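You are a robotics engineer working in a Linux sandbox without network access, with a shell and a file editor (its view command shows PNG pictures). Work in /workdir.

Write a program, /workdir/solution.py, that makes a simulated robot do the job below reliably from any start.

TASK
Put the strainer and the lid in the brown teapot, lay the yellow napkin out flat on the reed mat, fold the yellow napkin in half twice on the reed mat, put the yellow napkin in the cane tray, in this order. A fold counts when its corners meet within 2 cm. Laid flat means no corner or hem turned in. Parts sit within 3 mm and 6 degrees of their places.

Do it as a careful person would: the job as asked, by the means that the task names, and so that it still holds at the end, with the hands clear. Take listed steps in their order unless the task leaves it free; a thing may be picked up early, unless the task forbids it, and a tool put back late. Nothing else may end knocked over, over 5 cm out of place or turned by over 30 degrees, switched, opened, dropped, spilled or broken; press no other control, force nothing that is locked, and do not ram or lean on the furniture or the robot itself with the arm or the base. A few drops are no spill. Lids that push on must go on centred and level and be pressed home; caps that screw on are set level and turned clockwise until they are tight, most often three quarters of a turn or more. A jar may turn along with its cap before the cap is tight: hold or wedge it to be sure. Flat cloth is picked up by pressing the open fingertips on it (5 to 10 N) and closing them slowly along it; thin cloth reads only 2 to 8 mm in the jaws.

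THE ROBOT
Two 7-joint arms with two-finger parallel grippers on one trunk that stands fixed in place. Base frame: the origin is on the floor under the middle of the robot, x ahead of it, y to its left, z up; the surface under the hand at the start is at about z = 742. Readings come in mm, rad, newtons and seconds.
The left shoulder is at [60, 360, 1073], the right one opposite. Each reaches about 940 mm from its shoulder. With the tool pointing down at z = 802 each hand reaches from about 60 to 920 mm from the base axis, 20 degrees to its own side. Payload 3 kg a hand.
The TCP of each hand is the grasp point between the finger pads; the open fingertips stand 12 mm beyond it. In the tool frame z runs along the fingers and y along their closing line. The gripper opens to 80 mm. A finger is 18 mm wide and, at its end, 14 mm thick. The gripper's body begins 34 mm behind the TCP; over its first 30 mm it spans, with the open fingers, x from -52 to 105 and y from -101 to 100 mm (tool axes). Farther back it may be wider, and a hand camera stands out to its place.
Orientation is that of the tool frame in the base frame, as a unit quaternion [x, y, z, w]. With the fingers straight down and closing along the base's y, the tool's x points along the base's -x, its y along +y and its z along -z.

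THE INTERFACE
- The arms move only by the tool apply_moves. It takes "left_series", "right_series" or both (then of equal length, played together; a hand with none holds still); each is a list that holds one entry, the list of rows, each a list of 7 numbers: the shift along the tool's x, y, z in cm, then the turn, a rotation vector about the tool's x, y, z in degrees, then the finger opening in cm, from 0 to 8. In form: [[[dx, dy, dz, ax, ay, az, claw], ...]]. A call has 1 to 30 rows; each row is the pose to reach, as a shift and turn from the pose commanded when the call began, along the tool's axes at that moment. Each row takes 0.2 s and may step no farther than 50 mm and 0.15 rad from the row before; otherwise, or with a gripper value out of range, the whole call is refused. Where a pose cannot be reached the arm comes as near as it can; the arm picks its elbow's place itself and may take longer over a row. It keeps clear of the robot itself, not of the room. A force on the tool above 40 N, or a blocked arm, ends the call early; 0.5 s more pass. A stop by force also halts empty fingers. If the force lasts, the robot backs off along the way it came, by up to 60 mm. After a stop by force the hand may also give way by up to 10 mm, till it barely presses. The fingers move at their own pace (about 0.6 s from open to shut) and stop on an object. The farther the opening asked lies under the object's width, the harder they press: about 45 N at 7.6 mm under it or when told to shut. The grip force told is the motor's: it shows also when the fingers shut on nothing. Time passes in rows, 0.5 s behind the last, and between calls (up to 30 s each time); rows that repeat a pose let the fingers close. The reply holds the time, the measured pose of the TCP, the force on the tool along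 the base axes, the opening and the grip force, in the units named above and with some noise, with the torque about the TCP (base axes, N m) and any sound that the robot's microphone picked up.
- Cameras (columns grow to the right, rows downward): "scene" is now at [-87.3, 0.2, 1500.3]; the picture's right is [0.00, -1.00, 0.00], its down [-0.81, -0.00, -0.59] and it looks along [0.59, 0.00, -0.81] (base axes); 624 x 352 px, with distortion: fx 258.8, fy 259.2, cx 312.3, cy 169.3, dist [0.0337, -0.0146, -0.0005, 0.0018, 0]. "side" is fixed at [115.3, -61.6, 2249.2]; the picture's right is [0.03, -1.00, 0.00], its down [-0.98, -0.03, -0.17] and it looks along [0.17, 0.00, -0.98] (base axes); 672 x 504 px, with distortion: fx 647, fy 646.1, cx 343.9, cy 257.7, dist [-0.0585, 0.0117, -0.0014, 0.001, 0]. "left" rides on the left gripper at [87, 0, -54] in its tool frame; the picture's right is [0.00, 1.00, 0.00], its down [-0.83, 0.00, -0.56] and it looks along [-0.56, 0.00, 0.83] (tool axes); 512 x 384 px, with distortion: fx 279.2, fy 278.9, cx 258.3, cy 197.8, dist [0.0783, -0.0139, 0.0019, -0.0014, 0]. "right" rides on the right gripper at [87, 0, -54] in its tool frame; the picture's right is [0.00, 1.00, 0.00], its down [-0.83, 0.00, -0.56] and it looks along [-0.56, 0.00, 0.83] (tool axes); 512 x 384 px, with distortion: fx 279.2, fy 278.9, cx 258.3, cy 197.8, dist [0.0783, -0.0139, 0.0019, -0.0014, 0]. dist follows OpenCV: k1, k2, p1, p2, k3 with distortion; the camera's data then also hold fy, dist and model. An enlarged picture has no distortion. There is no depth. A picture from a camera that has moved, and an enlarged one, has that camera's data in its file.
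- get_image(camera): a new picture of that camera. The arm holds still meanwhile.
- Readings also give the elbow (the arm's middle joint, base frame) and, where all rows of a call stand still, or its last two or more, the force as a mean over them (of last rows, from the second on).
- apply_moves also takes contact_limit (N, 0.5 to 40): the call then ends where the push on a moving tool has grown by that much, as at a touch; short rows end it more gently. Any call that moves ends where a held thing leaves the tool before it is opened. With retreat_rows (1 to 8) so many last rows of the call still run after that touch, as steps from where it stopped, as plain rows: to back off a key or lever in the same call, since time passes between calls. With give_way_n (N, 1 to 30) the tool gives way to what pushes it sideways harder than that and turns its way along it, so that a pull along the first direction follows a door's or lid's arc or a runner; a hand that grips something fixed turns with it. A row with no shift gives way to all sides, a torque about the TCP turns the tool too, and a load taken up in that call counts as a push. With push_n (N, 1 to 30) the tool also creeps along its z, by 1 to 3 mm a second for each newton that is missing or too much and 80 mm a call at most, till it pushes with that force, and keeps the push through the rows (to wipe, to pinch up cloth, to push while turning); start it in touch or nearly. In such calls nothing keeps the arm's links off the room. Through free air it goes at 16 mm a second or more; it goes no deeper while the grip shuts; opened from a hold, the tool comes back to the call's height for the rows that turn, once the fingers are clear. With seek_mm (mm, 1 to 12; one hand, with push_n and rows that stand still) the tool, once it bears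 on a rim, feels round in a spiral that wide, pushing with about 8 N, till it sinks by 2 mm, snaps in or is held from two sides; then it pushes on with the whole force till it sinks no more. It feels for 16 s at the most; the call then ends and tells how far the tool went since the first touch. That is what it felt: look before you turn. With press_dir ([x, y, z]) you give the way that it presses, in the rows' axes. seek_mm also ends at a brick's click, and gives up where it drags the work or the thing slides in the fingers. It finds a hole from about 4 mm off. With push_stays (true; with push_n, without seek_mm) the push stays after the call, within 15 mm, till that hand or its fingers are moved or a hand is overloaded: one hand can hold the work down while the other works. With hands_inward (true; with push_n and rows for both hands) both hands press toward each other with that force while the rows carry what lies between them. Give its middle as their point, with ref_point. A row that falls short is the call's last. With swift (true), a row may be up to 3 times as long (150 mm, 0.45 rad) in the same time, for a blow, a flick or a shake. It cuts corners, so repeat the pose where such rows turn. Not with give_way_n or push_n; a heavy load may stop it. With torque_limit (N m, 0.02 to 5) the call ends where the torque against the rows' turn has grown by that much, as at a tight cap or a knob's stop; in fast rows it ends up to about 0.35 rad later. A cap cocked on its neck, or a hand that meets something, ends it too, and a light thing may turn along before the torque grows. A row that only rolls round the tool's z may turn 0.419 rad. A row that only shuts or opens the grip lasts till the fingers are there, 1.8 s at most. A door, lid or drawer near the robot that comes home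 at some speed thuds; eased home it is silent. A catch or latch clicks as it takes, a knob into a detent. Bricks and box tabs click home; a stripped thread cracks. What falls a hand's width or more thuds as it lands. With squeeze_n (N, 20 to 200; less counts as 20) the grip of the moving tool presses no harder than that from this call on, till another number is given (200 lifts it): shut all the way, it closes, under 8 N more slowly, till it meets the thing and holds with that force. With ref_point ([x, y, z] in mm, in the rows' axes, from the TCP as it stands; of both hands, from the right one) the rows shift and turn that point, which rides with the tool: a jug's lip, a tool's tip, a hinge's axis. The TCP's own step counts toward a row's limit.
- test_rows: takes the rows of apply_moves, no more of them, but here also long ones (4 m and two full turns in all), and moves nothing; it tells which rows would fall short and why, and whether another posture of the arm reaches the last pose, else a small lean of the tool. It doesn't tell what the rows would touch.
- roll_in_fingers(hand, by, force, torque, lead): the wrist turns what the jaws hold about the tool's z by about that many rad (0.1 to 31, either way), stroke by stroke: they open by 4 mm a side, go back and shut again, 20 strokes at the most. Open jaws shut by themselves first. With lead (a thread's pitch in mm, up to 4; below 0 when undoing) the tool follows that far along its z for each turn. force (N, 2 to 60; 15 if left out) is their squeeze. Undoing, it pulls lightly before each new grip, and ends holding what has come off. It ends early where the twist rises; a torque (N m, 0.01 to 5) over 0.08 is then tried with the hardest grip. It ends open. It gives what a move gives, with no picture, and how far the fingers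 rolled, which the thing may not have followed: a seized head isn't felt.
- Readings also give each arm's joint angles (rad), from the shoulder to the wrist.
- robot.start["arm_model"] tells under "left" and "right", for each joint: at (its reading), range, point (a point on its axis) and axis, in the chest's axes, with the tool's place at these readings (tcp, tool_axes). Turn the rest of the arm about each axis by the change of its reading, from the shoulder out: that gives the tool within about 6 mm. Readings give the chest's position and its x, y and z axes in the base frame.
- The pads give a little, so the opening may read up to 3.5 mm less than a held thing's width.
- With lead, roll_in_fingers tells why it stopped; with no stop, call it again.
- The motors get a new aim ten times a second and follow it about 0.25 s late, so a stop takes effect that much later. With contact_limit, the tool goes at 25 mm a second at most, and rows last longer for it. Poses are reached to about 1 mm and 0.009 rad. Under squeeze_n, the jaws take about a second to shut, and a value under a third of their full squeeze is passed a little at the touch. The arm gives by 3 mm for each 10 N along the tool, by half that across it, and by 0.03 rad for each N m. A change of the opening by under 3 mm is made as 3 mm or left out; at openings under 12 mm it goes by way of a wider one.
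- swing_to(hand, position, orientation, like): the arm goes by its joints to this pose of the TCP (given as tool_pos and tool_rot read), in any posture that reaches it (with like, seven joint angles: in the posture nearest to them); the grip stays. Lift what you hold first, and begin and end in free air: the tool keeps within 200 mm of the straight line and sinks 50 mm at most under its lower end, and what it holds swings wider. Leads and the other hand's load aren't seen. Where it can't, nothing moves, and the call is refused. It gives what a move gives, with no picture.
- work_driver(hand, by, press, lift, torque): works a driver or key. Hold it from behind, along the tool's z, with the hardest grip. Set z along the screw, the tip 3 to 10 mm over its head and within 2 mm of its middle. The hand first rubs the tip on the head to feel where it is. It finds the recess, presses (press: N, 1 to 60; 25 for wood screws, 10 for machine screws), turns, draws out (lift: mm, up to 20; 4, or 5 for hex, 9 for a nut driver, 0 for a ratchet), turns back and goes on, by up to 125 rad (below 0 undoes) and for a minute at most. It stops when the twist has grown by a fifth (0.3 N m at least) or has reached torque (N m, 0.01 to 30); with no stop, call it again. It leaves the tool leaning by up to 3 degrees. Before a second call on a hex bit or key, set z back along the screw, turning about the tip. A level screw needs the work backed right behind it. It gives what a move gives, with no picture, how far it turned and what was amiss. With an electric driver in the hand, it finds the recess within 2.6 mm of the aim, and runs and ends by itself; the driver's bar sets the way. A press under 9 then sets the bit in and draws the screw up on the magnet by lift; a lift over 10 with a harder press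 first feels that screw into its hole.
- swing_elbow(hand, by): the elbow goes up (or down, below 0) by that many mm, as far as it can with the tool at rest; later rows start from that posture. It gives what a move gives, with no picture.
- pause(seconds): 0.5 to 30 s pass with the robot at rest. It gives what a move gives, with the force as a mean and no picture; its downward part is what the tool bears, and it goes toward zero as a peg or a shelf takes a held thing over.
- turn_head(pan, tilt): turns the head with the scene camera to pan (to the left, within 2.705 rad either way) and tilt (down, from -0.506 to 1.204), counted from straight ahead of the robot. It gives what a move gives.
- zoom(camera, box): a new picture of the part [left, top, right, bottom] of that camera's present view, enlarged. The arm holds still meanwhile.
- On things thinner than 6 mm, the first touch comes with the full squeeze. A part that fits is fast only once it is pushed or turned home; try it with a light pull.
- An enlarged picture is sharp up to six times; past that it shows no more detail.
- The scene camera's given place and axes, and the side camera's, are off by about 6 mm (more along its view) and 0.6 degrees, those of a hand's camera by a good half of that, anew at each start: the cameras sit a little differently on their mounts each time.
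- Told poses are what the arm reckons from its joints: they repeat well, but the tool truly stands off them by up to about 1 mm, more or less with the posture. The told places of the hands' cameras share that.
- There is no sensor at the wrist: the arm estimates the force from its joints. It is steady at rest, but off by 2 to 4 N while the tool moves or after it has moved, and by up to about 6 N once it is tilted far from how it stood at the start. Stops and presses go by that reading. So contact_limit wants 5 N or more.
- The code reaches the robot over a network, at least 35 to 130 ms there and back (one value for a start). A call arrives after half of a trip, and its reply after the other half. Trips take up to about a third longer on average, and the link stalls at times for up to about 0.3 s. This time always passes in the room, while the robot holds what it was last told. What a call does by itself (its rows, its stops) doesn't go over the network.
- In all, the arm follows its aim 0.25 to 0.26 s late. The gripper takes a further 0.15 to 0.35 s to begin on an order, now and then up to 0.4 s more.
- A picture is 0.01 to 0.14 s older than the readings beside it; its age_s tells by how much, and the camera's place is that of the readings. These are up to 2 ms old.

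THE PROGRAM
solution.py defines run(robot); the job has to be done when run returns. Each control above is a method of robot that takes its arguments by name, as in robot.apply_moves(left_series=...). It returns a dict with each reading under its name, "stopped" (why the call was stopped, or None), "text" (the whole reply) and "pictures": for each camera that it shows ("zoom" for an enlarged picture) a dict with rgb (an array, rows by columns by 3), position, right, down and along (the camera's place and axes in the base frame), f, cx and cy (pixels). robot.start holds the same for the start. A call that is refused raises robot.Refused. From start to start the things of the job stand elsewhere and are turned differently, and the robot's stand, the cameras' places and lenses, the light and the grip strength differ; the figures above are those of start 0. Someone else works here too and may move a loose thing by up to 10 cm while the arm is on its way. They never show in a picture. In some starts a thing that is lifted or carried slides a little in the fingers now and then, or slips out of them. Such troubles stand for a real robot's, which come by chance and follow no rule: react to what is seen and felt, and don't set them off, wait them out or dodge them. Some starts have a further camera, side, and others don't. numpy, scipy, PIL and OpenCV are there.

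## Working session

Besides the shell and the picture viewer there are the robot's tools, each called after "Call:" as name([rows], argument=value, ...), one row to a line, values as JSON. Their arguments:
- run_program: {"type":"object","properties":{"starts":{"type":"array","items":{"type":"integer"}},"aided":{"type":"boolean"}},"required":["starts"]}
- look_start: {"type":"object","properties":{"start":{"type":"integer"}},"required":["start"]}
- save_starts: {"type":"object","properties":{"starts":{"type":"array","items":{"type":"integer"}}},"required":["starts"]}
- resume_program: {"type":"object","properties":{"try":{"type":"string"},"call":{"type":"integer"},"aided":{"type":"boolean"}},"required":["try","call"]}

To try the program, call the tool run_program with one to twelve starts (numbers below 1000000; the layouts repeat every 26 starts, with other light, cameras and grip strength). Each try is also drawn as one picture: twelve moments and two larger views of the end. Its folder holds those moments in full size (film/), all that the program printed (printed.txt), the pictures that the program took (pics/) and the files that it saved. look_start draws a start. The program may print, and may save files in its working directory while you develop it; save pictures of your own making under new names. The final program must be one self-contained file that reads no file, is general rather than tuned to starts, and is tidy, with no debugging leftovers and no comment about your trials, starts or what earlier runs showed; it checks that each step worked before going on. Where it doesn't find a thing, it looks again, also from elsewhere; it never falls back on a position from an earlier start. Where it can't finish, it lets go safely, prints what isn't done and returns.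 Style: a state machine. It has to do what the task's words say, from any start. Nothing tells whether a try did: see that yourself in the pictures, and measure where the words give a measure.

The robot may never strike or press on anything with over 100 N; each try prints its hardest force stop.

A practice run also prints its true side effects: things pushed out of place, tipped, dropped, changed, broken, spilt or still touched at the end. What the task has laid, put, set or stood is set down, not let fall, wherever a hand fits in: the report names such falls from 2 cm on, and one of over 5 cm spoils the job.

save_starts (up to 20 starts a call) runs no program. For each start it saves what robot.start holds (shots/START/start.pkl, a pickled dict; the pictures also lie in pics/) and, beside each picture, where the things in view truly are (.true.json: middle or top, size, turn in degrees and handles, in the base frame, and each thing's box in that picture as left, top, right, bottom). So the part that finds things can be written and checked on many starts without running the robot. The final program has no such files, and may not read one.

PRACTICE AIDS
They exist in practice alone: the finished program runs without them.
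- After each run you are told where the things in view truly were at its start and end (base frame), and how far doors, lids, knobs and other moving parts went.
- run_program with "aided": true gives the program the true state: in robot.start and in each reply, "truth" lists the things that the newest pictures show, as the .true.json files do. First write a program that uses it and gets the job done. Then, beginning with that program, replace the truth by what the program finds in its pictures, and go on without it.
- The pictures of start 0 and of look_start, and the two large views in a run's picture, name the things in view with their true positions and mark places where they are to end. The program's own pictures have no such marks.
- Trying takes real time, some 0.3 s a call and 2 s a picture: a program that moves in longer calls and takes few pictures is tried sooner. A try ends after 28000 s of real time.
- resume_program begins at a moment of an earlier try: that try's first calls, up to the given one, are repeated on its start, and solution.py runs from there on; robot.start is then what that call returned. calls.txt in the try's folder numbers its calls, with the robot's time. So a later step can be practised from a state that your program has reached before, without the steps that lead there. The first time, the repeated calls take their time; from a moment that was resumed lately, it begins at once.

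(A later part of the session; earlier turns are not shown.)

```bash
cd /workdir; cat dev/p_cloth.py
```

```text
# ---------------------------------------------------------------- laying the napkin out

CLOTH = 1.5               # mm that one layer stands over the surface
PINCH = 44.0              # opening from which the fingers gather one layer
# Where and how a hand stands on the cloth; out points to the corner that it gathers, if any.
Grip = namedtuple("Grip", "spot yaw tilt claw out", defaults=(PINCH, np.zeros(2)))
# An end of a stretch of edge to hang the napkin by: a "corner", a "tip" or a point of a "hem".
End = namedtuple("End", "point kind")
# The two hands in a line through the middle, this far apart, with the fingers tilted toward each other.
Pair = namedtuple("Pair", "middle angle span tilt")


class ClothWork:
    """What the hands do with cloth."""

    def see_napkin(self):
        for place in self.table.places(self.napkin_at):
            for _ in range(3):
                hand = self.eyes.go_over(at(place, MAT_Z))
                napkin = self.table.napkin_in(self.eyes.close_up(hand, at(place, MAT_Z), 250), place, 280)
                if not napkin.found:
                    break
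                place = self.napkin_at = napkin.middle
                if napkin.whole:
                    return napkin
        raise Stuck("the napkin was not found")

    def work_place(self):
        """The part of the mat that both hands reach best."""
        return np.clip([560.0, 0.0], self.table.mat - (42, 0), self.table.mat + 42)

    def tilt_to_reach(self, hand, spot, yaw, wanted=0):
        tilts = sorted(range(-40, 21, 2), key=lambda tilt: abs(tilt - wanted))
        return max(tilts, key=lambda tilt: min(self.arms.spare(hand, at(spot, 755), tool(yaw, tilt)), 0))

    def touch(self, grip, above=0.0):
        """The TCP with the fingertips that far above one layer of cloth."""
        return at(grip.spot, self.table.floor(grip.spot) + CLOTH + fingertip_drop(tool(grip.yaw, grip.tilt), 0) + above)

    def approach(self, grips):
        """The ways from free air down to just above the cloth."""
        gap = grips["left"].spot - grips["right"].spot if len(grips) == 2 else np.zeros(2)
        apart = at(unit(gap), 0) * np.clip(340 - np.linalg.norm(gap), 0, 200) / 2
        ways = {}
        for hand, grip in grips.items():
            rotation, high = tool(grip.yaw, grip.tilt), self.touch(grip, 135) + SIDE[hand] * apart
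            ways[hand] = [To(high, self.arms.leaned(hand, high, rotation), grip.claw),
                          To(self.touch(grip, 28), rotation), To(self.touch(grip, 4), step=12)]
        return ways

    def possible(self, ways):
        """True if the ways have room and the arms can go them."""
        return all(self.table.has_room(p, r) for poses in self.arms.trace(ways).values() for p, r, _ in poses) \
            and self.arms.clear(ways)

    def press(self, grips):
        """Presses the fingertips lightly on the cloth and tells at what heights they bear."""
        self.arms.move({h: [To(self.touch(grip, -2), step=3)] for h, grip in grips.items()})
        return {h: self.arms.pose(h)[0][2] for h in grips}

    def lift(self, ways, **options):
        """Slack cloth can feel as if it had left the fingers, so a stopped first lift is taken up again."""
        return self.arms.move(ways, **options) or self.arms.move(ways, **options)

    def pinch(self, grips):
        """Gathers the top layer at the grips and lifts it a little. True if every hand has cloth."""
        arms = self.arms
        if not arms.move(self.approach(grips)):
            return False
        z = {h: bearing - 1.1 - 1.5 * min(self.misses, 2) for h, bearing in self.press(grips).items()}
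        arms.move({h: [To(at(g.spot, z[h]), claw=0.0), To(at(g.spot - g.out * g.claw / 2, z[h]), step=12)] for h, g in grips.items()})
        arms.move({h: [To()] for h in grips})
        self.lift({h: [To(at(arms.aim[h][0], z[h] + 40), step=14)] for h in grips})
        self.misses = 0 if all(arms.opening(h) > 0.8 for h in grips) else self.misses + 1
        return not self.misses

    def put_down(self, hands):
        """Lowers whatever cloth the hands have and lets it go."""
        arms = self.arms
        hands = [h for h in hands if arms.claw[h] == 0]
        if hands:
            spots = {h: arms.aim[h][0][:2] for h in hands}
            arms.move({h: [To(at(p, self.table.floor(p) + 26 + 14 * self.table.in_tray(p, 30)), step=35)] for h, p in spots.items()})
            arms.move({h: [To(claw=PINCH), To()] for h in hands})
            self.napkin_at = np.mean(list(spots.values()), 0)

    def pair_stop(self, pair, above, claw=0.0, step=35.0):
        """A stop for both hands with the fingertips that far above what the cloth lies on."""
        stops = {}
        for hand in HANDS:
            spot = pair.middle + SIDE[hand] * along(pair.angle) * pair.span / 2
            z = self.table.floor(spot) + above
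            rotation = self.arms.leaned(hand, at(spot, z + FINGERTIP), tool(pair.angle + 90 + 90 * SIDE[hand], pair.tilt))
            stops[hand] = To(at(spot, z + fingertip_drop(rotation, claw)), rotation, claw, step)
        return stops

    def pair_approach(self, pair, claw):
        """The stops from free air down to just above the cloth."""
        return [self.pair_stop(pair._replace(span=340), 125, claw, 45), self.pair_stop(pair, 80, claw, 45),
                self.pair_stop(pair, 32, claw), self.pair_stop(pair, 6, claw, 14)]

    @staticmethod
    def joined(stops):
        return {hand: [stop[hand] for stop in stops] for hand in HANDS}

    def pair_way(self, pair, middle, angle, count):
        """The pair on its way to another middle and angle."""
        return [pair._replace(middle=v[:2], angle=v[2]) for v in np.linspace([*pair.middle, pair.angle], [*middle, angle], count)]

    def slide_ways(self, middle, angle, by, turn_by, step):
        """The ways to slide the napkin under both hands, pressed on it about that middle; None if there are none."""
        for span, tilt in ((215, 0), (175, 8), (135, 14)):
            pair = Pair(middle + along(angle) * (215 - span) / 2 * (turn_by == 0), angle, span, tilt)
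            pairs = self.pair_way(pair, pair.middle + by, angle + turn_by, 3 + int(abs(turn_by) / 15))
            stops = self.pair_approach(pair, 14.0) + [self.pair_stop(pair, CLOTH - 1.3, 14.0, 3)]
            stops += [self.pair_stop(p, CLOTH - 1.3, 14.0, step) for p in pairs[1:]] + [self.pair_stop(pairs[-1], 30, 14.0, 15)]
            if self.possible(self.joined(stops)):
                return self.joined(stops)
        return None

    def slide(self, middle, angle, by, turn_by=0.0, step=14.0):
        ways = self.slide_ways(middle, angle, by, turn_by, step)
        if ways is None or not self.arms.move(ways):
            return False
        self.napkin_at = self.napkin_at + by
        return True


class SpreadStates(ClothWork):
    """The napkin is hung by one point or by a stretch of its edge and drawn out onto the mat."""

    def spread(self):
        self.undo("lay the napkin out flat")
        self.napkin = self.see_napkin()
        return self.smooth if self.napkin.area > 0.84 * NAPKIN ** 2 else self.choose_hanging

    def choose_hanging(self):
        self.count("spreading the napkin", 30)
        napkin = self.napkin
        self.cures[:] = 0
        self.stalls = 0 if napkin.area > self.widest + 2500 else self.stalls + 1
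        self.widest = max(self.widest, napkin.area)
        if self.held and self.stalls < 4 or napkin.area > 0.45 * NAPKIN ** 2 and self.stalls == 0:
            for _, first, second in sorted(self.stretches(napkin), key=lambda found: -found[0])[:7]:
                for grips, ways, ends in self.lay_plans(napkin, first, second):
                    if self.possible({h: way + ways[h] for h, way in self.approach(grips).items()}):
                        self.plan = grips, ways, ends
                        return self.lay
        self.stalls, self.widest = 0, 0.0
        return self.drag

    def drag(self):
        """Hangs the napkin by one corner and draws it out lengthwise, so that further corners show."""
        arms, napkin, table = self.arms, self.napkin, self.table
        corners = [c for c in napkin.corners if c.checked > 0.04 and not self.was_held(c.tip)]
        tips = sorted(napkin.edge[napkin.tips()], key=lambda p: -dist(p, napkin.middle) + self.chance.normal(0, 12))
        spots = [(c.tip, c.inward) for c in sorted(corners, key=lambda c: -c.checked)] + [(p, napkin.inward(p)) for p in tips]
        for tip, inward in spots:
            spot = tip + (28 + 12 * min(self.misses, 3)) * inward
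            hand = HANDS[int(arms.spare("left", at(spot, 755), tool(0)) < -30)]
            start = np.array([min(self.work_place()[0], 600), max(table.mat[1] - 150, -230 if hand == "left" else -500)])
            path = [at(start + (0, y), z) for y, z in ((0, 1140), (110, 1070), (260, 900), (370, 790), (430, 761))]
            yaw, last = min(((heading(inward) + 90 + k, k) for k in (0, 180)), key=lambda y: max(
                abs(arms.roll(hand, spot, y[0])), abs(arms.roll(hand, path[0], y[1])), abs(arms.roll(hand, path[-1], y[1]))))
            grip = Grip(spot, yaw, self.tilt_to_reach(hand, spot, yaw))
            if not table.has_room(self.touch(grip), tool(yaw, grip.tilt)):
                continue
            aside = self.eyes.parked(other(hand), max((spot, path[0], path[-1]), key=lambda p: -SIDE[hand] * p[1]))
            arms.travel({hand: self.approach({hand: grip})[hand][0], other(hand): aside})
            way = [To(p, arms.leaned(hand, p, tool(y))) for p, y in zip([at(spot, 980)] + path, [yaw] + 5 * [last])]
            laid = self.pinch({hand: grip}) and arms.move({hand: way[:2]}, rest=2) and arms.move({hand: way[2:]})
            self.put_down([hand])
            if laid:
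                self.napkin_at, self.held = start + (0, 240), [start + (0, 440)]
            return self.spread
        raise Stuck("the napkin lies where no hand can take it")

    def was_held(self, point):
        return any(dist(point, held) < 60 for held in self.held)

    def stretches(self, napkin):
        """Stretches of edge to hang the napkin by, with the cloth to their left, as (merit, end, end)."""
        edge, count, hems = napkin.edge, len(napkin.edge), napkin.hems()
        corners = [c for c in napkin.corners if c.checked > 0.045]
        ends = [End(c.tip, "corner") for c in corners]
        ends += [End(p, "tip") for p in edge[napkin.tips()] if all(dist(p, c.tip) > 30 for c in corners)]
        pairs = [(a, b) for a in ends for b in ends if 185 < dist(a.point, b.point) < 335]
        for corner in corners:
            for leg, order in zip(corner.legs, (1, -1)):
                if len(leg) > 140:
                    pairs.append((End(corner.tip, "corner"), End(leg[np.clip(len(leg) - 30, 130, 235)], "hem"))[::order])
        for a, b in pairs:
            length, off = dist(a.point, b.point), (edge - a.point) @ across(unit(b.point - a.point))
            i, j = (np.linalg.norm(edge - end.point, axis=1).argmin() for end in (a, b))
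            between = (i + np.arange((j - i) % count)) % count
            if off[between].min() < -28 or off.max() < 70 or len(between) > 1.5 * length:
                continue
            held = sum(self.was_held(end.point) for end in (a, b))
            merit = 170 * hems[between].mean() + sum({"corner": 55, "hem": 35, "tip": 0}[end.kind] for end in (a, b))
            merit += -0.45 * abs(length - 285) + off.min().clip(-60) + 0.1 * off.max() + (0, 10, -200)[held]
            yield merit + self.chance.normal(0, 1 + 18 * self.stalls), a, b

    def lay_plans(self, napkin, first, second):
        """The ways to take this stretch with both hands and lay it, the handiest first."""
        direction = unit(second.point - first.point)
        inward, spots = across(direction), []
        for end, toward in ((first, direction), (second, -direction)):
            spots.append((end.point + {"corner": 21 * (toward + inward), "hem": 16 * inward,
                                       "tip": 24 * napkin.inward(end.point)}[end.kind], end.kind, -unit(toward + inward)))
        options = []
        for left, right in (spots, spots[::-1]):
            angle = 90 + wrap(heading(left[0] - right[0]) - 90)
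            far = np.sign(inward @ along(angle - 90))
            for wanted in (0, 14) if dist(left[0], right[0]) > 200 else (14, 20):
                grips = {}
                for hand, (spot, kind, out) in zip(HANDS, (left, right)):
                    yaw = angle - 90 - SIDE[hand] * (90 + 45 * far * (kind != "hem"))
                    grips[hand] = Grip(spot, yaw, self.tilt_to_reach(hand, spot, yaw, wanted), PINCH, out * (kind == "corner"))
                if abs(angle - 90) < 112:
                    options.append((abs(angle - 90) + wanted, grips, far, wanted))
        for _, grips, far, wanted in sorted(options, key=lambda option: option[0]):
            yield (grips, *self.lay_ways(grips, far, wanted))

    def lay_ways(self, grips, far, tilt):
        """From the grips up to the hang and down onto the mat; far tells on which side the cloth trails."""
        left, right = (grips[h].spot - grips[h].out * PINCH / 2 for h in HANDS)
        angle, span, place = 90 + wrap(heading(left - right) - 90), dist(left, right), self.work_place()
        depth = 35.0 if any(g.out.any() for g in grips.values()) else 18.0
        hang, x_end = MAT_Z + NAPKIN - depth, place[0] - far * (NAPKIN / 2 - depth)
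        x_start = np.clip(place[0] + 220 * far, 310, 810)
        turns = np.linspace([*(left + right) / 2, MAT_Z + 160, angle], [x_start, place[1], MAT_Z + 345, 90], 5)
        stops = [(v[:3], v[3], 49.0) for v in turns] + [(np.array([x, place[1], z]), 90, step) for x, z, step in (
            (x_start, hang + 22, 20), (x_start - 90 * far, hang - 40, 38), (x_end + 110 * far, MAT_Z + 90, 38),
            (x_end + 40 * far, MAT_Z + 30, 38))]
        ways, ends = {}, {}
        for hand, grip in grips.items():
            yaw, spot = grip.yaw - angle + 90, np.array([x_end, place[1] + SIDE[hand] * span / 2])
            ends[hand] = end = Grip(spot, yaw, self.tilt_to_reach(hand, spot, yaw, tilt), PINCH, turn(UP, 90 - angle)[:2, :2] @ grip.out)
            points = [(middle + SIDE[hand] * at(along(a), 0) * span / 2, a, step) for middle, a, step in stops]
            ways[hand] = [To(p, self.arms.leaned(hand, p, tool(a - 90 + yaw, tilt)), step=step) for p, a, step in points]
            ways[hand].append(To(self.touch(end, 3), tool(yaw, end.tilt), step=15))
        return ways, ends

    def lay(self):
        arms, (grips, ways, ends) = self.arms, self.plan
        self.held = [grip.spot for grip in grips.values()]
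        if not (self.pinch(grips) and arms.move(ways)):
            self.put_down(HANDS)
            return self.spread
        z = self.press(ends)
        arms.move({h: [To(at(g.spot, z[h] - (0.8 if g.out.any() else -3)), claw=PINCH + 8),
                       To(at(g.spot + g.out * (PINCH / 2 + 4), z[h] - (0.8 if g.out.any() else -3)), step=9)] for h, g in ends.items()})
        self.napkin_at, self.held = self.work_place(), [g.spot + 30 * g.out for g in ends.values()]
        return self.spread

    def smooth(self):
        """Works on the worst corner or hem until the napkin lies flat, square and well within the mat."""
        self.count("smoothing the napkin", 50)
        flaws, leeway = self.napkin.flaws(), self.tries["smoothing the napkin"] / 6
        excess = np.array([flaw.size for flaw in flaws]) - 1.5 * self.cures - leeway
        self.quad, self.worst = np.array([flaw.point for flaw in flaws[::2]]), int(excess.argmax())
        self.flaw = flaws[self.worst]
        astray = not self.table.on_mat(self.quad, 2 * leeway - 2).all() or dist(self.quad.mean(0), self.work_place()) > 70
        if excess.max() > 0:
            cures = (self.iron, self.comb) if self.flaw.size < 5 + 4 * (self.worst % 2) else (self.comb, self.iron)
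            cure = (*cures, *cures, self.lay_again)[self.cures[self.worst]]
            return self.centre if astray and cure == self.iron else cure
        if astray:
            return self.centre
        if self.slackest()[0] > 1.5 * self.tries["drawing the napkin taut"]:
            return self.tauten
        self.done("lay the napkin out flat")
        return self.fold_once

    def slackest(self):
        """By how many mm the side or diagonal that is most amiss is too short, and the corners at its ends."""
        quad = self.quad
        sides = [(NAPKIN - 6 - dist(quad[k], quad[k - 1]), [k, k - 1]) for k in range(4)]
        diagonals = [((dist(*quad[1 - k::2]) - dist(*quad[k::2])) / 2 - 3, [k + 2, k]) for k in range(2)]
        return max(sides + diagonals)

    def tauten(self):
        """Draws those two corners apart, a little too far, since the cloth springs back."""
        self.count("drawing the napkin taut", 20)
        slack, ends = self.slackest()
        spots = [corner + 40 * unit(self.quad.mean(0) - corner) for corner in self.quad[ends]]
        for left, right in sorted((spots, spots[::-1]), key=lambda hands: hands[1][1] - hands[0][1]):
            pair = Pair((left + right) / 2, 90 + wrap(heading(left - right) - 90), dist(left, right), 0)
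            wide = pair._replace(span=pair.span + slack + 13)
            ways = self.joined(self.pair_approach(pair, 14.0) + [self.pair_stop(p, -1, 14.0, 3) for p in (pair, wide)]
                               + [self.pair_stop(wide, 30, 14.0, 10)])
            if self.possible(ways):
                self.arms.move(ways)
                break
        return self.spread

    def lay_again(self):
        """Has the napkin hung by the corners that lie well."""
        self.held, self.stalls, self.widest = [self.flaw.point] * 2, 0, 0.0
        return self.choose_hanging

    def crosswise(self):
        """The heading of the line from the napkin's right side to its left."""
        return heading(self.quad[2:].sum(0) - self.quad[:2].sum(0))

    def centre(self):
        """Draws the napkin by its leading end to where it is worked on."""
        middle, angle = self.quad.mean(0), self.crosswise()
        by, forward = self.work_place() - middle, along(angle - 90)
        lead = 85 * forward * (unit(by) @ forward)
        drawn = abs(90 - angle) > 10 and self.slide(middle + lead, angle, by + turn(UP, 90 - angle)[:2, :2] @ lead - lead, 90 - angle) \
            or self.slide(middle + lead, angle, by) or self.slide(middle, 90.0, by)
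        return self.spread if drawn else self.lay_again

    def comb(self):
        """Slides the flawed end past the mat's edge, to be drawn back over it, which opens what is tucked under."""
        flaw, middle, angle = self.flaw, self.quad.mean(0), self.crosswise()
        sign = np.sign(flaw.outward[0])
        edge = self.table.mat[0] + sign * (MAT_HALF + 32 + min(flaw.size, 45))
        by = np.array([edge - flaw.point[0], self.work_place()[1] - middle[1]])
        if abs(flaw.outward[0]) < 0.4 or not self.slide(middle + 25 * sign * along(angle - 90), angle, by, step=25):
            return self.turn_round
        self.quad = self.quad + by
        self.cures[self.worst] += 1
        self.arms.travel({h: To(self.arms.raised(h, SAFE_HEIGHT)) for h in HANDS})
        return self.centre

    def turn_round(self):
        """Turns the napkin a quarter, so that the flaw comes to the near end."""
        middle, quarter = self.quad.mean(0), int(np.sign(self.flaw.outward[1]))
        by = 90 * quarter + 90 - self.crosswise()
        if self.flaw.outward[0] > -0.4 and any(
                self.slide(middle, angle - by / 2, self.work_place() - middle, by) for angle in (90, 105, 75)):
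            self.cures = np.roll(self.cures, 2 * quarter)
        else:
            self.cures[self.worst] += 1
        return self.spread

    def iron(self):
        """One hand holds the napkin down while the other strokes the flaw outward."""
        arms, (point, direction, _) = self.arms, self.flaw
        start = point - direction * min(2 * dist(point, self.napkin.nearest(point)) + 55, 130)
        end, angle = point + 18 * direction, heading(direction)
        inward = unit(self.napkin.middle - start - 60 * direction)
        for hand, distance in product(HANDS[::1 if direction[1] > 0 else -1], (175, 200) if self.worst % 2 else (185, 230, 270)):
            anchor = start + distance * inward
            grips = {hand: Grip(start, angle + 180, min(self.tilt_to_reach(hand, p, angle + 180) for p in (start, end)), 0.0),
                     other(hand): Grip(anchor, angle, self.tilt_to_reach(other(hand), anchor, angle))}
            ways = self.approach(grips)
            finish = {hand: [To(self.touch(grips[hand]._replace(spot=end)))], other(hand): []}
            if self.possible({h: ways[h] + finish[h] for h in HANDS}):
                if arms.move(ways):
                    z = self.press(grips)[hand] + (1.1 if self.cures[self.worst] < 2 else 0.3)
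                    arms.move({other(hand): [To(self.touch(grips[other(hand)], -4.5))],
                               hand: [To(at(start, z + 1)), To(at(start, z)), To(at(end, z), step=14), To(at(end, z + 25), claw=14.0)]})
                break
        self.cures[self.worst] += 1
        return self.spread
```

```bash
cd /workdir; cat tools/drawn.py; python3 tools/drawn.py 028 | cut -c1-220 | head -70; cat dev/d_trace.py; cat tools/mk.sh
```

```text
import sys,glob,re,numpy as np
np.set_printoptions(precision=0,suppress=True,linewidth=200)
def corners(l): return np.array(eval(l[l.index('[['):].split(']]')[0]+']]'),float)
for f in sorted(glob.glob(f'/workdir/runs/{sys.argv[1]}*/log.txt')):
    L=open(f).read().split('\n'); st=None
    for i,l in enumerate(L):
        if 'STATE' in l: st=l.split()[-1]; A=[]
        if st in('fold_once','fold_again') and '     at' in l: A.append(corners(l))
        if st in('fold_once','fold_again') and ' fold True' in l:
            d=np.array([float(x) for x in re.findall(r'\[([^\]]*)\]',l)[-1].split()]); s=np.array([-d[1],d[0]]); C=A[-1]
            mv=np.linalg.norm((A[1]-A[0])[:,:2],axis=1)
            if st=='fold_once':
                ps=min((((0,1),(3,2)),((0,3),(1,2))),key=lambda ps:sum(np.linalg.norm(C[a]-C[b]) for a,b in ps))
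                e=[np.array([(C[a]-C[b])[:2]@-d,(C[a]-C[b])[:2]@s]) for a,b in ps]
                print(f[18:25],'1 drawn',mv,'perp/side',*e,'z',C[:,2]-742,'z0',A[0][:,2]-742,'diag',round(np.linalg.norm(A[0][0]-A[0][2])-np.linalg.norm(A[0][1]-A[0][3])))
            else: print(f[18:25],'    2 drawn',mv,'perp',(C[:,:2]-C[:,:2].mean(0))@-d,'side',(C[:,:2]-C[:,:2].mean(0))@s)
start53 1 drawn [15. 16. 16. 17.] perp/side [-6. -7.] [-16. -12.] z [1. 4. 1. 9.] z0 [1. 1. 1. 9.] diag 9
start53     2 drawn [16. 13. 14. 16.] perp [  6.  14.  10. -30.] side [-11.   6. -12.  16.]
start53 1 drawn [10. 14. 16. 15.] perp/side [-5. -3.] [-16. -17.] z [8. 5. 3. 9.] z0 [1. 3. 1. 4.] diag 11
start53     2 drawn [14. 12. 13. 17.] perp [ -1.   1.  12. -12.] side [-2. 13. -2. -9.]
start55 1 drawn [18. 15. 11. 18.] perp/side [-2.  1.] [10. -9.] z [5. 1. 1. 6.] z0 [3. 1. 9. 3.] diag -8
start55     2 drawn [13.  9. 13. 16.] perp [-22.  37.   9. -25.] side [ 38. -59. -13.  35.]
start55 1 drawn [14. 17. 15. 15.] perp/side [-5.  4.] [3. 1.] z [3. 6. 4. 1.] z0 [ 1.  2.  2. 13.] diag 9
start55     2 drawn [14. 20. 11. 11.] perp [-14.  -6.  46. -27.] side [ 54.  48. -38. -64.]
start59 1 drawn [17. 14. 13. 17.] perp/side [15. -1.] [ 7. -6.] z [6. 6. 1. 3.] z0 [2. 1. 5. 3.] diag 9
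start59     2 drawn [17. 14. 16. 18.] perp [-15.   1.  11.   2.] side [-8.  8.  2. -2.]
start61 1 drawn [14. 17. 16. 15.] perp/side [-3.  8.] [ 1. -2.] z [ 1. 23. 14.  1.] z0 [ 6. 13. 10.  3.] diag -3
start61     2 drawn [13. 14. 16. 16.] perp [  6.   3. -12.   3.] side [-2.  4. -6.  4.]
start61 1 drawn [18. 18. 14. 16.] perp/side [ 9. 11.] [12.  9.] z [ 8. 10.  1.  1.] z0 [ 2. 11.  2.  7.] diag 13
start61     2 drawn [12. 16.  9.  8.] perp [-13. -19.   4.  28.] side [-63. -65.  66.  63.]
start63 1 drawn [13. 17. 17. 13.] perp/side [0. 4.] [4. 2.] z [ 1. 23. 16.  4.] z0 [ 1. 20. 10.  2.] diag -5
start63     2 drawn [14. 16. 12.  9.] perp [ -2. -34. -14.  49.] side [-36.  58.  58. -81.]
start63 1 drawn [15. 16. 16. 15.] perp/side [ 1. -4.] [-6. -2.] z [1. 2. 7. 6.] z0 [7. 1. 3. 1.] diag 5
start63     2 drawn [12. 12. 18. 18.] perp [ 54. -14. -22. -20.] side [-52.  67.  82. -98.]
start66 1 drawn [16. 14. 16. 16.] perp/side [-2. -1.] [-35.  -5.] z [ 1. 10.  3.  8.] z0 [1. 1. 6. 7.] diag 12
start66     2 drawn [14. 13. 16. 15.] perp [  6.  26. -24.  -8.] side [  76.  122. -112.  -86.]
start67 1 drawn [14. 15. 17. 15.] perp/side [-9.  6.] [0. 1.] z [4. 1. 2. 1.] z0 [1. 1. 1. 1.] diag 1
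start67     2 drawn [13. 16. 18. 16.] perp [ 65. -32. -33.  -1.] side [ 86. -63. -88.  66.]
start69 1 drawn [12. 14. 13. 18.] perp/side [-3. -3.] [11. -6.] z [2. 1. 2. 1.] z0 [2. 3. 3. 1.] diag -5
start69     2 drawn [15. 13. 17. 21.] perp [ 15.  18.  -7. -27.] side [ 17.  14. -25.  -5.]
start69 1 drawn [16. 18. 14. 14.] perp/side [ 2. -1.] [5. 6.] z [1. 9. 9. 1.] z0 [ 1.  4.  1. 15.] diag 7
start70 1 drawn [13. 17. 16. 15.] perp/side [-6. -8.] [-5. -1.] z [ 1. 15.  3.  2.] z0 [3. 8. 1. 1.] diag 6
start70     2 drawn [10. 14. 15. 13.] perp [ 22.  -4. -16.  -2.] side [-17.  11.  13.  -7.]
start73 1 drawn [16. 14. 17. 18.] perp/side [  3. -17.] [-5. -7.] z [ 1. 10. 19.  2.] z0 [4. 3. 3. 2.] diag 14
start73     2 drawn [10.  6. 16.  9.] perp [ 12.  28. -12. -27.] side [ 14.  56. -44. -26.]
start75 1 drawn [17. 17. 15. 12.] perp/side [19. 13.] [4. 5.] z [4. 7. 1. 8.] z0 [1. 6. 6. 1.] diag 32
start75     2 drawn [18. 19. 14. 17.] perp [-10.   4.  10.  -4.] side [ 13.   1.   5. -18.]
start77 1 drawn [14. 19. 16. 15.] perp/side [-6. -2.] [-8.  1.] z [2. 5. 4. 3.] z0 [1. 3. 1. 1.] diag 3
start77     2 drawn [ 8. 16. 17. 14.] perp [ 22. -28. -30.  34.] side [ 54. -67. -73.  85.]
start77 1 drawn [13. 18. 15. 15.] perp/side [-8. -3.] [ 0. -1.] z [6. 8. 6. 5.] z0 [1. 6. 4. 1.] diag 7


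# ======== development only
import os, time, pickle, re, json, traceback
np.set_printoptions(precision=1, suppress=True, linewidth=200)
T0=time.time(); LOG=open('log.txt','a'); START=int((re.findall(r'start(\d+)',os.getcwd()) or [0])[-1])
TRUTH={}; NCALL=[0]; NOW=[0.]; STATE=['']; JOB=[None]; HOOK={}
def log(*a): print(f'[{NCALL[0]} {NOW[0]:.0f}s {time.time()-T0:.0f}]',*a,file=LOG,flush=True)
def note_truth(r):
    for t in r.get('truth',[]): TRUTH[t['name']]=t
def cloth():
    n=TRUTH.get('yellow napkin')
    if not n: return ''
    C=np.array(n['own_corners']); D=np.linalg.norm(C[:,None]-C,axis=-1)
    return f"open {n['lies_open']} near {np.sort(D,1)[:,1].max():.0f} all {D.max():.0f} {C.astype(int).tolist()}"
def parts(): return [(k[-6:],TRUTH[k]['centre'],TRUTH[k]['tilt']) for k in ('teapot strainer','brown teapot lid','brown teapot') if k in TRUTH]
def hands(): 
    a=JOB[0].arms; return ' '.join(f"{h[0].upper()}{a.pose(h)[0]} F{a.force(h)} o{a.opening(h)} g{a.grip(h)}" for h in HANDS)
class Spy:
    def __init__(s,robot): s.r=robot; s.start=robot.start; s.Refused=robot.Refused; note_truth(robot.start)
    def __getattr__(s,name):
        def f(**a):
            NCALL[0]+=1
            try: r=getattr(s.r,name)(**a)
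            except s.Refused as e: log('   REFUSED',name,str(e)[:200]); raise
            note_truth(r); NOW[0]=r.get('t',NOW[0])
            if name=='apply_moves' and HOOK.get('text'): log(r['text'][:1500])
            if name=='swing_to': log('   SWING',a['hand'],'like' in a)
            if r.get('stopped'): log('   STOP',r['stopped'][:90],[r.get(h+'_opening') for h in HANDS])
            if name in('apply_moves','test_rows') and ('short' in r['text'] or 'sound' in r['text']): log('   TEXT' if name!='test_rows' else '   TEST',[l[:170] for l in r['text'].split('\n') if 'short' in l or 'sound' in l])
            if name=='apply_moves' and ('push_n' in a or 'contact_limit' in a): log('   moved',{k:v for k,v in a.items() if k in('push_n','contact_limit')},*[f"{h[0].upper()}{np.array(r[h+'_tool_pos'])} F{np.array(r[h+'_ft_force'])} o{r[h+'_opening']}" for h in HANDS if h+'_series' in a])
            return r
        return f
def wrap_method(cls,name,after):
    old=getattr(cls,name)
    def new(self,*a,**k):
        r=old(self,*a,**k); after(self,r,*a,**k); return r
    new.__name__=name; setattr(cls,name,new)
def _moved(s,r,ways,*a,**k):
    off={h:(round(dist(s.pose(h)[0],s.aim[h][0]),1),round(float(Rotation.from_matrix(s.aim[h][1].T@s.pose(h)[1]).magnitude()),3)) for h in ways}
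    if not r or any(a>3.5 and s.pose(h)[0][2]>775 or b>.03 for h,(a,b) in off.items()): log('   move',r,off)
wrap_method(Arms,'move',_moved)
def keep(tag,view,**more):
    t=JOB[0].table
    pickle.dump(dict(view={**view.__dict__,'rgb':view.rgb.astype(np.float16)},truth=dict(TRUTH),state=STATE[0],mat=t.mat,tray=t.tray,tray_yaw=t.tray_yaw,pot=t.pot,**more),open(f'v{NCALL[0]:04d}_{STATE[0]}_{tag}.pkl','wb'))
LAST=[None]
def _seen(s,r,cam,*a): LAST[0]=(r,cam); (STATE[0] in('survey','find_part','pick_part','seat_part','check_seat','fold_once','fold_again','stow') and keep(cam,r))
wrap_method(Eyes,'view',_seen); wrap_method(Eyes,'close_up',_seen)
def quadlog(o):
    if o.area<7e4: return ''
    q=np.array([f.point for f in o.flaws()[::2]]); return 'L'+str(np.r_[np.linalg.norm(np.roll(q,-1,0)-q,axis=1),dist(q[0],q[2]),dist(q[1],q[3])].round().astype(int))
def _napkin(s,o):
    keep('napkin',LAST[0][0],hand=LAST[0][1],c=o.middle,did=HOOK.get('did',''),held=s.held); b=o.box()
    log('NAPKIN after',HOOK.get('did',''),'area',round(o.area/841),'box',np.linalg.norm(b[1:],axis=1),'flaws',np.array([f.size for f in o.flaws()]) if o.area>7e4 else '',cloth(),quadlog(o))
wrap_method(ClothWork,'see_napkin',_napkin)
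wrap_method(ClothWork,'pinch',lambda s,r,g: log('   pinch',r,[(x.spot,round(x.yaw),x.tilt,int(x.out.any())) for x in g.values()],[s.arms.opening(h) for h in g]))
wrap_method(ClothWork,'press',lambda s,r,g: log('   press',[(round(float(r[h]-s.touch(g[h])[2]),1),float(s.arms.force(h)[2])) for h in g]))
wrap_method(ClothWork,'slide',lambda s,r,*a,**k: log('   slide',r,*a))
wrap_method(ClothWork,'lift',lambda s,r,w,**k: log('   lift',r,[(s.arms.opening(h),s.arms.grip(h)) for h in w],cloth() if STATE[0][:4] in('fold','stow') else ''))
wrap_method(FoldStates,'fold',lambda s,r,*a: log('   fold',r,s.napkin_at,s.crease_side))
wrap_method(TeapotStates,'see_part',lambda s,r,*a,**k: log('   see',r,parts()[int(s.part is LID):][:1]))
wrap_method(Table,'pot_in',lambda s,r,*a: log('   pot',r,parts()))
wrap_method(Table,'find_mat',lambda s,r: log('   mat',s.mat,TRUTH.get('reed mat',{}).get('top'),s.eyes.errors['left'],s.eyes.errors['right']))
wrap_method(Table,'find_tray',lambda s,r: log('   tray',s.tray,s.tray_yaw,TRUTH.get('cane tray',{}).get('centre')))
wrap_method(FoldStates,'crease',lambda s,r,*a: log('   crease',r))
_mv=Arms.move
def _move(s,ways,*a,**k):
    r=_mv(s,ways,*a,**k)
    if STATE[0] in('fold_once','fold_again','stow') and s.pose(next(iter(ways)))[0][2]<830: log('     at',*[f"{h[0].upper()}{s.pose(h)[0]} F{s.force(h)[2]} o{s.opening(h)}" for h in ways],cloth())
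    return r
Arms.move=_move
MEMO=('chance','tries','steps_done','spot','foot','hand','clutter','napkin_at','held','stalls','widest','misses','quad','cures','folds','crease_side')
def memo(j): return dict(job={k:getattr(j,k) for k in MEMO},lid=j.part is LID,table={k:getattr(j.table,k) for k in('mat','tray','pot','tray_yaw')},eyes=dict(errors=j.eyes.errors,gains=j.eyes.gains,mount=j.eyes.mount,lens={h:v.__dict__ for h,v in j.eyes.lens.items()}),start={k:j.arms.robot.start[k] for k in('arm_model','chest position','pictures')},claw=j.arms.claw,aim=j.arms.aim,truth=dict(TRUTH))
def drive(j,state,limit):
    JOB[0]=j; prev=''
    try:
        while state and NOW[0]<limit and state.__name__!=HOOK.get('until'):
            STATE[0]=n=state.__name__
            if n in('spread','check_fold','find_part','check_stowed'): pickle.dump(memo(j),open(f'memo{NCALL[0]:04d}_{n}.pkl','wb'))
            if n in('drag','lay','comb','iron','tauten','turn_round','fold_once','fold_again','stow') or n=='centre' and prev!='comb': HOOK['did']=n+(str(j.worst) if n in('comb','iron') else '')
            log('STATE',n,*(parts() if n in('check_seat','part_slipped') or n=='spread' and 'did' not in HOOK else []))
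            state=state(); prev=n
            if state is None and HOOK.get('again'): log('DONE',cloth()); j.tries.clear(); state=j.start_over
    except Stuck as e: log('STUCK',e); print('Stuck',e)
    except Exception: log('CRASH',traceback.format_exc()); print(traceback.format_exc())
    j.withdraw(); log('END',j.steps_done,cloth()); print('steps',j.steps_done,'t',NOW[0])
def revive(robot,path):
    m=pickle.load(open(path,'rb')); r=robot.pause(seconds=0.5); robot.start={**r,**m['start']}; TRUTH.update(m['truth']); j=Job(robot)
    for k,v in m['job'].items(): setattr(j,k,v)
    for k,v in m['table'].items(): setattr(j.table,k,v)
    j.part=LID if m['lid'] else STRAINER; j.eyes.errors=m['eyes']['errors']; j.eyes.gains=m['eyes']['gains']; j.eyes.mount=m['eyes']['mount'];  JOB[0]=j; return j
def run(robot):
    j=Job(Spy(robot)); drive(j,j.survey,LIMIT)
#!/bin/bash
# mk.sh            clean build;   mk.sh LIMIT [extra.py]   development build
cd /workdir/dev; cat p_head.py p_core.py p_shapes.py p_outline.py p_eyes.py p_teapot.py p_cloth.py p_fold.py p_job.py > ../solution.py
if [ -n "$1" ]; then cat d_trace.py >> ../solution.py; echo "LIMIT=$1" >> ../solution.py; fi
if [ -n "$2" ]; then cat $2 >> ../solution.py; fi
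python3 -m py_compile ../solution.py && wc -l ../solution.py
```

```bash
cd /workdir; cat dev/p_outline.py; sed -n 1,110p dev/p_eyes.py
```

```text
# ---------------------------------------------------------------- seeing the napkin

NAPKIN = 290.0
HEM_INSET = 28.0          # mm between a hem and the check line beside it
# Where the edge should be, the way out from there, and by how many mm it falls shorter than a flat edge may.
Flaw = namedtuple("Flaw", "point outward size")


def tint(rgb):
    """Red over green and green over blue, as logarithms: shading drops out of both."""
    light = np.log(rgb + 4)
    return light[..., :2] - light[..., 1:]


def disc(radius):
    return cv2.getStructuringElement(cv2.MORPH_ELLIPSE, (2 * int(radius) + 1,) * 2)


def line_through(points):
    """A point of the line that fits best, and its direction from the first point to the last."""
    middle = points.mean(0)
    direction = np.linalg.svd(points - middle, full_matrices=False)[2][0]
    return middle, direction * np.sign(direction @ (points[-1] - points[0]))


def crossing(one, other):
    (p, d), (q, e) = one, other
    return p + d * ((q - p) @ across(e)) / (d @ across(e))


class Corner:
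    """A tip of the outline with the two stretches of edge that leave it, one point a millimetre."""

    def __init__(self, tip, legs, directions, checked):
        self.tip, self.legs, self.directions, self.checked = tip, legs, directions, checked
        self.inward = unit(directions[0] + directions[1])


class Outline:
    """The napkin in a plan: its edge (one point a millimetre, anticlockwise), check lines and corners."""

    def __init__(self, plan, on_cane):
        self.plan = plan
        red, yellow = np.moveaxis(cv2.GaussianBlur(tint(plan.rgb), (0, 0), 0.7), -1, 0)
        pure = ((yellow > np.where(on_cane, 0.66, 0.56)) & (red > 0.03) & (red < 0.25) & plan.seen).astype(np.uint8)
        pure = cv2.morphologyEx(pure, cv2.MORPH_OPEN, disc(2 / plan.scale))
        cloth = np.where(on_cane, yellow > 0.58, (yellow + 2 * red > 0.55) & (yellow > 0.22))
        cloth &= plan.seen & (cv2.dilate(pure, disc(9 / plan.scale)) > 0)
        cloth = cv2.morphologyEx(cloth.astype(np.uint8), cv2.MORPH_CLOSE, disc(2 / plan.scale))
        rims = cv2.findContours(cloth, cv2.RETR_EXTERNAL, cv2.CHAIN_APPROX_NONE)[0]
        rim = max(rims, key=cv2.contourArea, default=None)
        self.area = 0.0 if rim is None else cv2.contourArea(rim) * plan.scale ** 2
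        self.found = self.area > 3000
        if not self.found:
            return
        self.mask = cv2.drawContours(np.zeros_like(cloth), [rim], -1, 1, -1)
        self.whole = bool(cv2.erode(plan.seen.astype(np.uint8), disc(3), borderValue=0)[self.mask > 0].all())
        self.middle = plan.points(np.argwhere(self.mask)[:, ::-1]).mean(0)
        self.lines = ((red - np.median(red[self.mask > 0])) * cv2.erode(self.mask, disc(2))).astype(np.float32)
        edge = gaussian_filter1d(plan.points(rim[:, 0]), 1.5, axis=0, mode="wrap")
        if cv2.contourArea(edge.astype(np.float32), True) < 0:
            edge = edge[::-1]
        edge = np.r_[edge, edge[:1]]
        walked = np.r_[0, np.cumsum(np.linalg.norm(np.diff(edge, axis=0), axis=1))]
        self.edge = np.stack([np.interp(np.arange(int(walked[-1])), walked, c) for c in edge.T], -1)
        self.corners = self.find_corners()

    def sample(self, image, points):
        uv = self.plan.pixels(points).astype(np.float32).reshape(-1, np.shape(points)[-2], 2)
        return cv2.remap(image, uv[..., 0], uv[..., 1], cv2.INTER_LINEAR).reshape(np.shape(points)[:-1])

    def bends(self, reach):
        """The turn of the edge at each point, in degrees; positive where it juts out."""
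        ahead, behind = np.roll(self.edge, -reach, 0) - self.edge, self.edge - np.roll(self.edge, reach, 0)
        return wrap(np.degrees(np.arctan2(ahead[:, 1], ahead[:, 0]) - np.arctan2(behind[:, 1], behind[:, 0])))

    def line_beside(self, start, direction, inward, length):
        """How plainly a check line runs beside this stretch of edge, as it does beside a hem."""
        steps, depths = np.arange(5.0, length, 2), np.arange(10, 46)
        best, inset = 0.0, 0
        for slant in np.linspace(-0.12, 0.12, 5):
            deep = depths[:, None] + slant * (steps - steps.mean())
            strips = [self.sample(self.lines, start + steps[:, None] * direction + (deep + shift)[..., None] * inward)
                      for shift in (-7, 0, 7)]
            crest = np.percentile(strips[1], 25, axis=1) - np.maximum(*(np.median(s, axis=1) for s in strips[::2]))
            if crest.max() > best:
                best, inset = crest.max(), depths[crest.argmax()]
        return best * np.interp(abs(inset - HEM_INSET), (5, 12), (1, 0))

    def find_corners(self):
        count, sharp, gentle = len(self.edge), self.bends(16), np.abs(self.bends(18))
        corners = []
        for i in np.flatnonzero((sharp > 45) & (sharp >= maximum_filter1d(sharp, 31, mode="wrap"))):
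            legs, lines = [], []
            for sign in (1, -1):
                index = (i + sign * np.arange(min(300, count // 2))) % count
                kink = gentle[index] * (np.arange(len(index)) > 26)
                first = int(np.argmax(kink > 24)) if (kink > 24).any() else len(index) - 1
                legs.append(self.edge[index[:first + int(np.argmax(kink[first:first + 22])) + 1]])
                lines.append(line_through(legs[-1][5:45]))
            directions = [line[1] for line in lines]
            square = abs(directions[0] @ directions[1]) < 0.35
            tip = crossing(*lines) if square else self.edge[i]
            checked = min(self.line_beside(tip, directions[k], directions[1 - k], min(len(legs[k]), 55)) for k in (0, 1))
            corners.append(Corner(tip, legs, directions, checked if square and dist(tip, self.edge[i]) < 10 else 0.0))
        return corners

    def tips(self):
        """The places on the edge where it juts out."""
        bends = self.bends(30)
        return np.flatnonzero((bends > 22) & (bends >= maximum_filter1d(bends, 41, mode="wrap")))

    def hems(self):
        """For each point of the edge, whether it runs straight with a check line beside it."""
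        count, straight = len(self.edge), np.abs(self.bends(24)) < 28
        plain = np.zeros(count, bool)
        for i in np.flatnonzero(straight)[::8]:
            index = np.arange(i - 22, i + 23) % count
            middle, direction = line_through(self.edge[index])
            plain[index] |= self.line_beside(middle - 25 * direction, direction, across(direction), 46) > 0.045
        return plain

    def box(self):
        """The middle of the smallest rectangle round it, and its short and long side as vectors."""
        points = cv2.boxPoints(cv2.minAreaRect(self.edge.astype(np.float32))).astype(float)
        return (points.mean(0), *sorted([points[1] - points[0], points[2] - points[1]], key=np.linalg.norm))

    def quad(self):
        """The four corners that the sides point to, anticlockwise, whatever became of the tips."""
        box = cv2.boxPoints(cv2.minAreaRect(self.edge.astype(np.float32))).astype(float)
        box = box[np.argsort([heading(p - self.middle) for p in box])]
        for _ in range(3):
            sides = []
            for a, b in zip(box, np.roll(box, -1, 0)):
                direction = unit(b - a)
                share, off = (self.edge - a) @ direction / dist(a, b), (self.edge - a) @ across(direction)
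                near = (np.abs(share - 0.5) < 0.33) & (np.abs(off) < 45)
                sides.append(line_through(self.edge[near][np.argsort(share[near])]) if near.sum() > 20 else (a, direction))
            box = np.array([crossing(sides[k - 1], sides[k]) for k in range(4)])
        return box

    def hem_course(self, a, b):
        """Where the hem from a to b should run, going by the check line beside it, and by how much the edge falls short."""
        direction, steps, depths = unit(b - a), np.arange(-9.0, dist(a, b) + 9, 3), np.arange(-25.0, 60)
        probes = a + steps[:, None, None] * direction + depths[:, None] * across(direction)
        lines = median_filter(self.sample(self.lines, probes), (9, 1)) * (np.abs(depths - HEM_INSET) < 19)
        powers, weights = np.vander(steps / NAPKIN - 0.5, 4), lines.max(1).clip(0, 0.08) * 12
        fit = least_squares(lambda c: np.r_[weights * (powers @ c - depths[lines.argmax(1)]), c[:3] / 40],
                            [0, 0, 0, HEM_INSET], loss="cauchy", f_scale=2.0)
        margins = powers @ fit.x - depths[(self.sample(self.mask, probes) | (depths > 58)).argmax(1)]
        inset = np.clip(np.percentile(margins, 75), HEM_INSET - 3, HEM_INSET + 3)
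        course = a + steps[:, None] * direction + (powers @ fit.x - inset)[:, None] * across(direction)
        return course, inset - margins * (np.median(weights) > 0.3)

    def flaws(self):
        """What is amiss at each corner (near right, far right, far left, near left) and along the hem after it."""
        quad = self.quad()
        quad = np.roll(quad, -int(np.argmin(quad.sum(1))), 0)
        courses, shortfalls = zip(*(self.hem_course(a, b) for a, b in zip(quad, np.roll(quad, -1, 0))))
        quad = np.array([crossing(line_through(courses[k - 1][-8:]), line_through(courses[k][:8])) for k in range(4)])
        missing = [max(-cv2.pointPolygonTest(self.edge.astype(np.float32), p.tolist(), True), 0) for p in quad]
        flaws = []
        for k, (corner, course) in enumerate(zip(quad, courses)):
            clear = np.all([np.linalg.norm(course - quad[i], axis=1) > 15 + 1.5 * missing[i] for i in range(4)], 0)
            shortfall = gaussian_filter1d(shortfalls[k], 1.0) * clear
            flaws.append(Flaw(corner, unit(corner - self.middle), missing[k] - 10))
            flaws.append(Flaw(course[shortfall.argmax()], -across(unit(course[-1] - course[0])), shortfall.max() - 10))
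        return flaws

    def inward(self, tip):
        return unit(self.edge[np.linalg.norm(self.edge - tip, axis=1) < 40].mean(0) - tip)

    def nearest(self, point):
        return self.edge[np.argmin(np.linalg.norm(self.edge - point, axis=1))]


# ---------------------------------------------------------------- the table and what stands on it

TABLE_Z, MAT_Z, TRAY_Z, TRAY_RIM_Z = 740.0, 742.0, 745.0, 760.0
MAT_HALF = 220.0
TRAY_SIZE = np.array([360.0, 220.0])
MAT = rectangle(np.full(2, 2 * MAT_HALF), blueness)
TRAY = rectangle(TRAY_SIZE, blueness)

# A round thing shows an edge this high over its foot, and is brown or not at the probe's radius.
Round = namedtuple("Round", "edge height probe brown")
MOUTH = Round(circle(26.2, brightness), 77.0, 30.0, True)
SEATED_LID = Round(circle(30.3, darkness), 9.0, 21.0, True)
KNOB = Round(circle(6.0, not_brown), 33.0, 14.0, True)
# A part is gripped this high over its foot, from this opening to this width; seated, its foot is at this z.
Part = namedtuple("Part", "name look height grip claw width seat")
STRAINER = Part("strainer", Round(circle(23.0, brightness), 55.0, 26.0, False), 57.0, 53.0, 80.0, 57.8, 780.0)
LID = Part("lid", Round(circle(30.3, not_brown), 9.0, 21.0, True), 33.0, 30.5, 50.0, 17.0, 830.0)


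def find_round(view, thing, near, half, floor, apart_from=None, least=0.45):
    """The foot of the round thing within half of near, or None; floor gives the height under a place."""
    plan = Plan(view, near, half + 36, floor(near) + thing.height, max(half / 220, 0.7))
    score = match(plan, thing.edge)
    if apart_from is not None:
        score[np.linalg.norm(plan.grid - apart_from, axis=-1) < 70] = 0
    for _ in range(4):
        spot, matched = best_place(plan, score)
        score[np.linalg.norm(plan.grid - spot, axis=-1) < 15] = 0
        middle, fitted = fit_circle(view, thing.edge, at(spot, floor(spot) + thing.height), 0.1)
        ring = np.c_[middle[:2] + thing.probe * thing.edge.normals, np.full(len(thing.edge.normals), middle[2])]
        uv = np.clip(view.pixels(ring), 0, view.size - 1).astype(int)
        brown = np.percentile(not_brown(view.rgb[uv[:, 1], uv[:, 0]]), 30) < -0.2
        if (matched + fitted) / 2 > least and brown == thing.brown:
            return middle - thing.height * UP
    return None


class Eyes:
    """Takes the hand cameras over the table and corrects their pictures."""

    SIGHT_LINE = unit([-0.46, 0.0, 0.89])  # in the tool frame, through a part of the picture clear of the fingers

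    def __init__(self, arms):
        self.arms = arms
        self.errors = {camera: np.zeros(6) for camera in (*HANDS, "scene")}
        self.gains = {camera: np.ones(3) for camera in self.errors}  # they make the mat look grey
        self.lens, self.mount = {}, {}
        for hand in HANDS:
            position, rotation = arms.pose(hand)
            self.lens[hand] = lens = View(arms.robot.start["pictures"][hand])
            self.mount[hand] = (lens.position - position) @ rotation, lens.axes @ rotation

    def view(self, camera):
        picture = self.arms.call("get_image", camera=camera)["pictures"][camera]
        return View(picture, self.gains[camera]).remounted(self.errors[camera])

    def close_up(self, hand, middle, half):
        """An enlarged view of the square about the middle."""
        position, rotation = self.arms.pose(hand)
        lens = copy.copy(self.lens[hand])
        lens.position, lens.axes = position + rotation @ self.mount[hand][0], self.mount[hand][1] @ rotation.T
        uv = np.clip(lens.pixels(middle + half * np.array([[1, 1, 0], [1, -1, 0], [-1, 1, 0], [-1, -1, 0]])), 0, lens.size)
        if np.ptp(uv, axis=0).min() < 40:
            return self.view(hand)
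        reply = self.arms.call("zoom", camera=hand, box=[int(v) for v in (*uv.min(0), *uv.max(0))])
        return View(reply["pictures"]["zoom"], self.gains[hand]).remounted(self.errors[hand])

    def station(self, hand, target, yaw, distance):
        """The pose from which the camera looks at the target as steeply as the arm allows."""
        hinge = at(-across(along(self.arms.bearing(hand, target))), 0)
        stops = []
        for lean in sorted(range(-24, 49, 3), key=abs):
            rotation = turn(hinge, lean) @ tool(yaw, -27)
            stops.append(To(target - rotation @ (self.mount[hand][0] + distance * self.SIGHT_LINE), rotation, 80.0))
        return min(stops, key=lambda stop: max(abs(self.arms.spare(hand, *stop[:2]) - 125), 110))

    def parked(self, hand, clear_of):
        """A pose on the hand's own side, well away from that place."""
        return To(np.array([600.0, SIDE[hand] * max(440, SIDE[hand] * clear_of[1] + 430), 960.0]), tool(-30 * SIDE[hand]), 80.0)

    def go_over(self, target, hand=None, yaw=0.0, distance=430.0):
        """Brings a camera over the target and tells whose it is."""
        hand = hand or HANDS[int(target[1] < -30)]
        stop = self.station(hand, target, yaw, distance)
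        self.arms.travel({hand: stop, other(hand): self.parked(other(hand), stop.position)})
        return hand


class Stuck(Exception):
    """The job cannot go on."""


class Table:
    """Where the mat, the tray and the teapot are."""

    def __init__(self, arms, eyes):
        self.arms, self.eyes = arms, eyes
        self.mat = self.tray = self.pot = None
        self.tray_yaw = 0.0

    def find_mat(self):
        """Finds the mat, and by its edges and its colour sets the hand cameras right."""
        yaws = range(-12, 13, 3)
        for pan, tilt in ((None, None), (0.0, 0.85), (-0.4, 0.75), (0.4, 0.75)):
            if pan is not None:
                self.arms.travel({h: self.eyes.parked(h, [0, 250 * SIDE[h]]) for h in HANDS})
                self.arms.call("turn_head", pan=pan, tilt=tilt)
            middle, _, share = find_rectangle(self.eyes.view("scene"), MAT, at([650, 0], MAT_Z), np.array([550, 750]), yaws)
```

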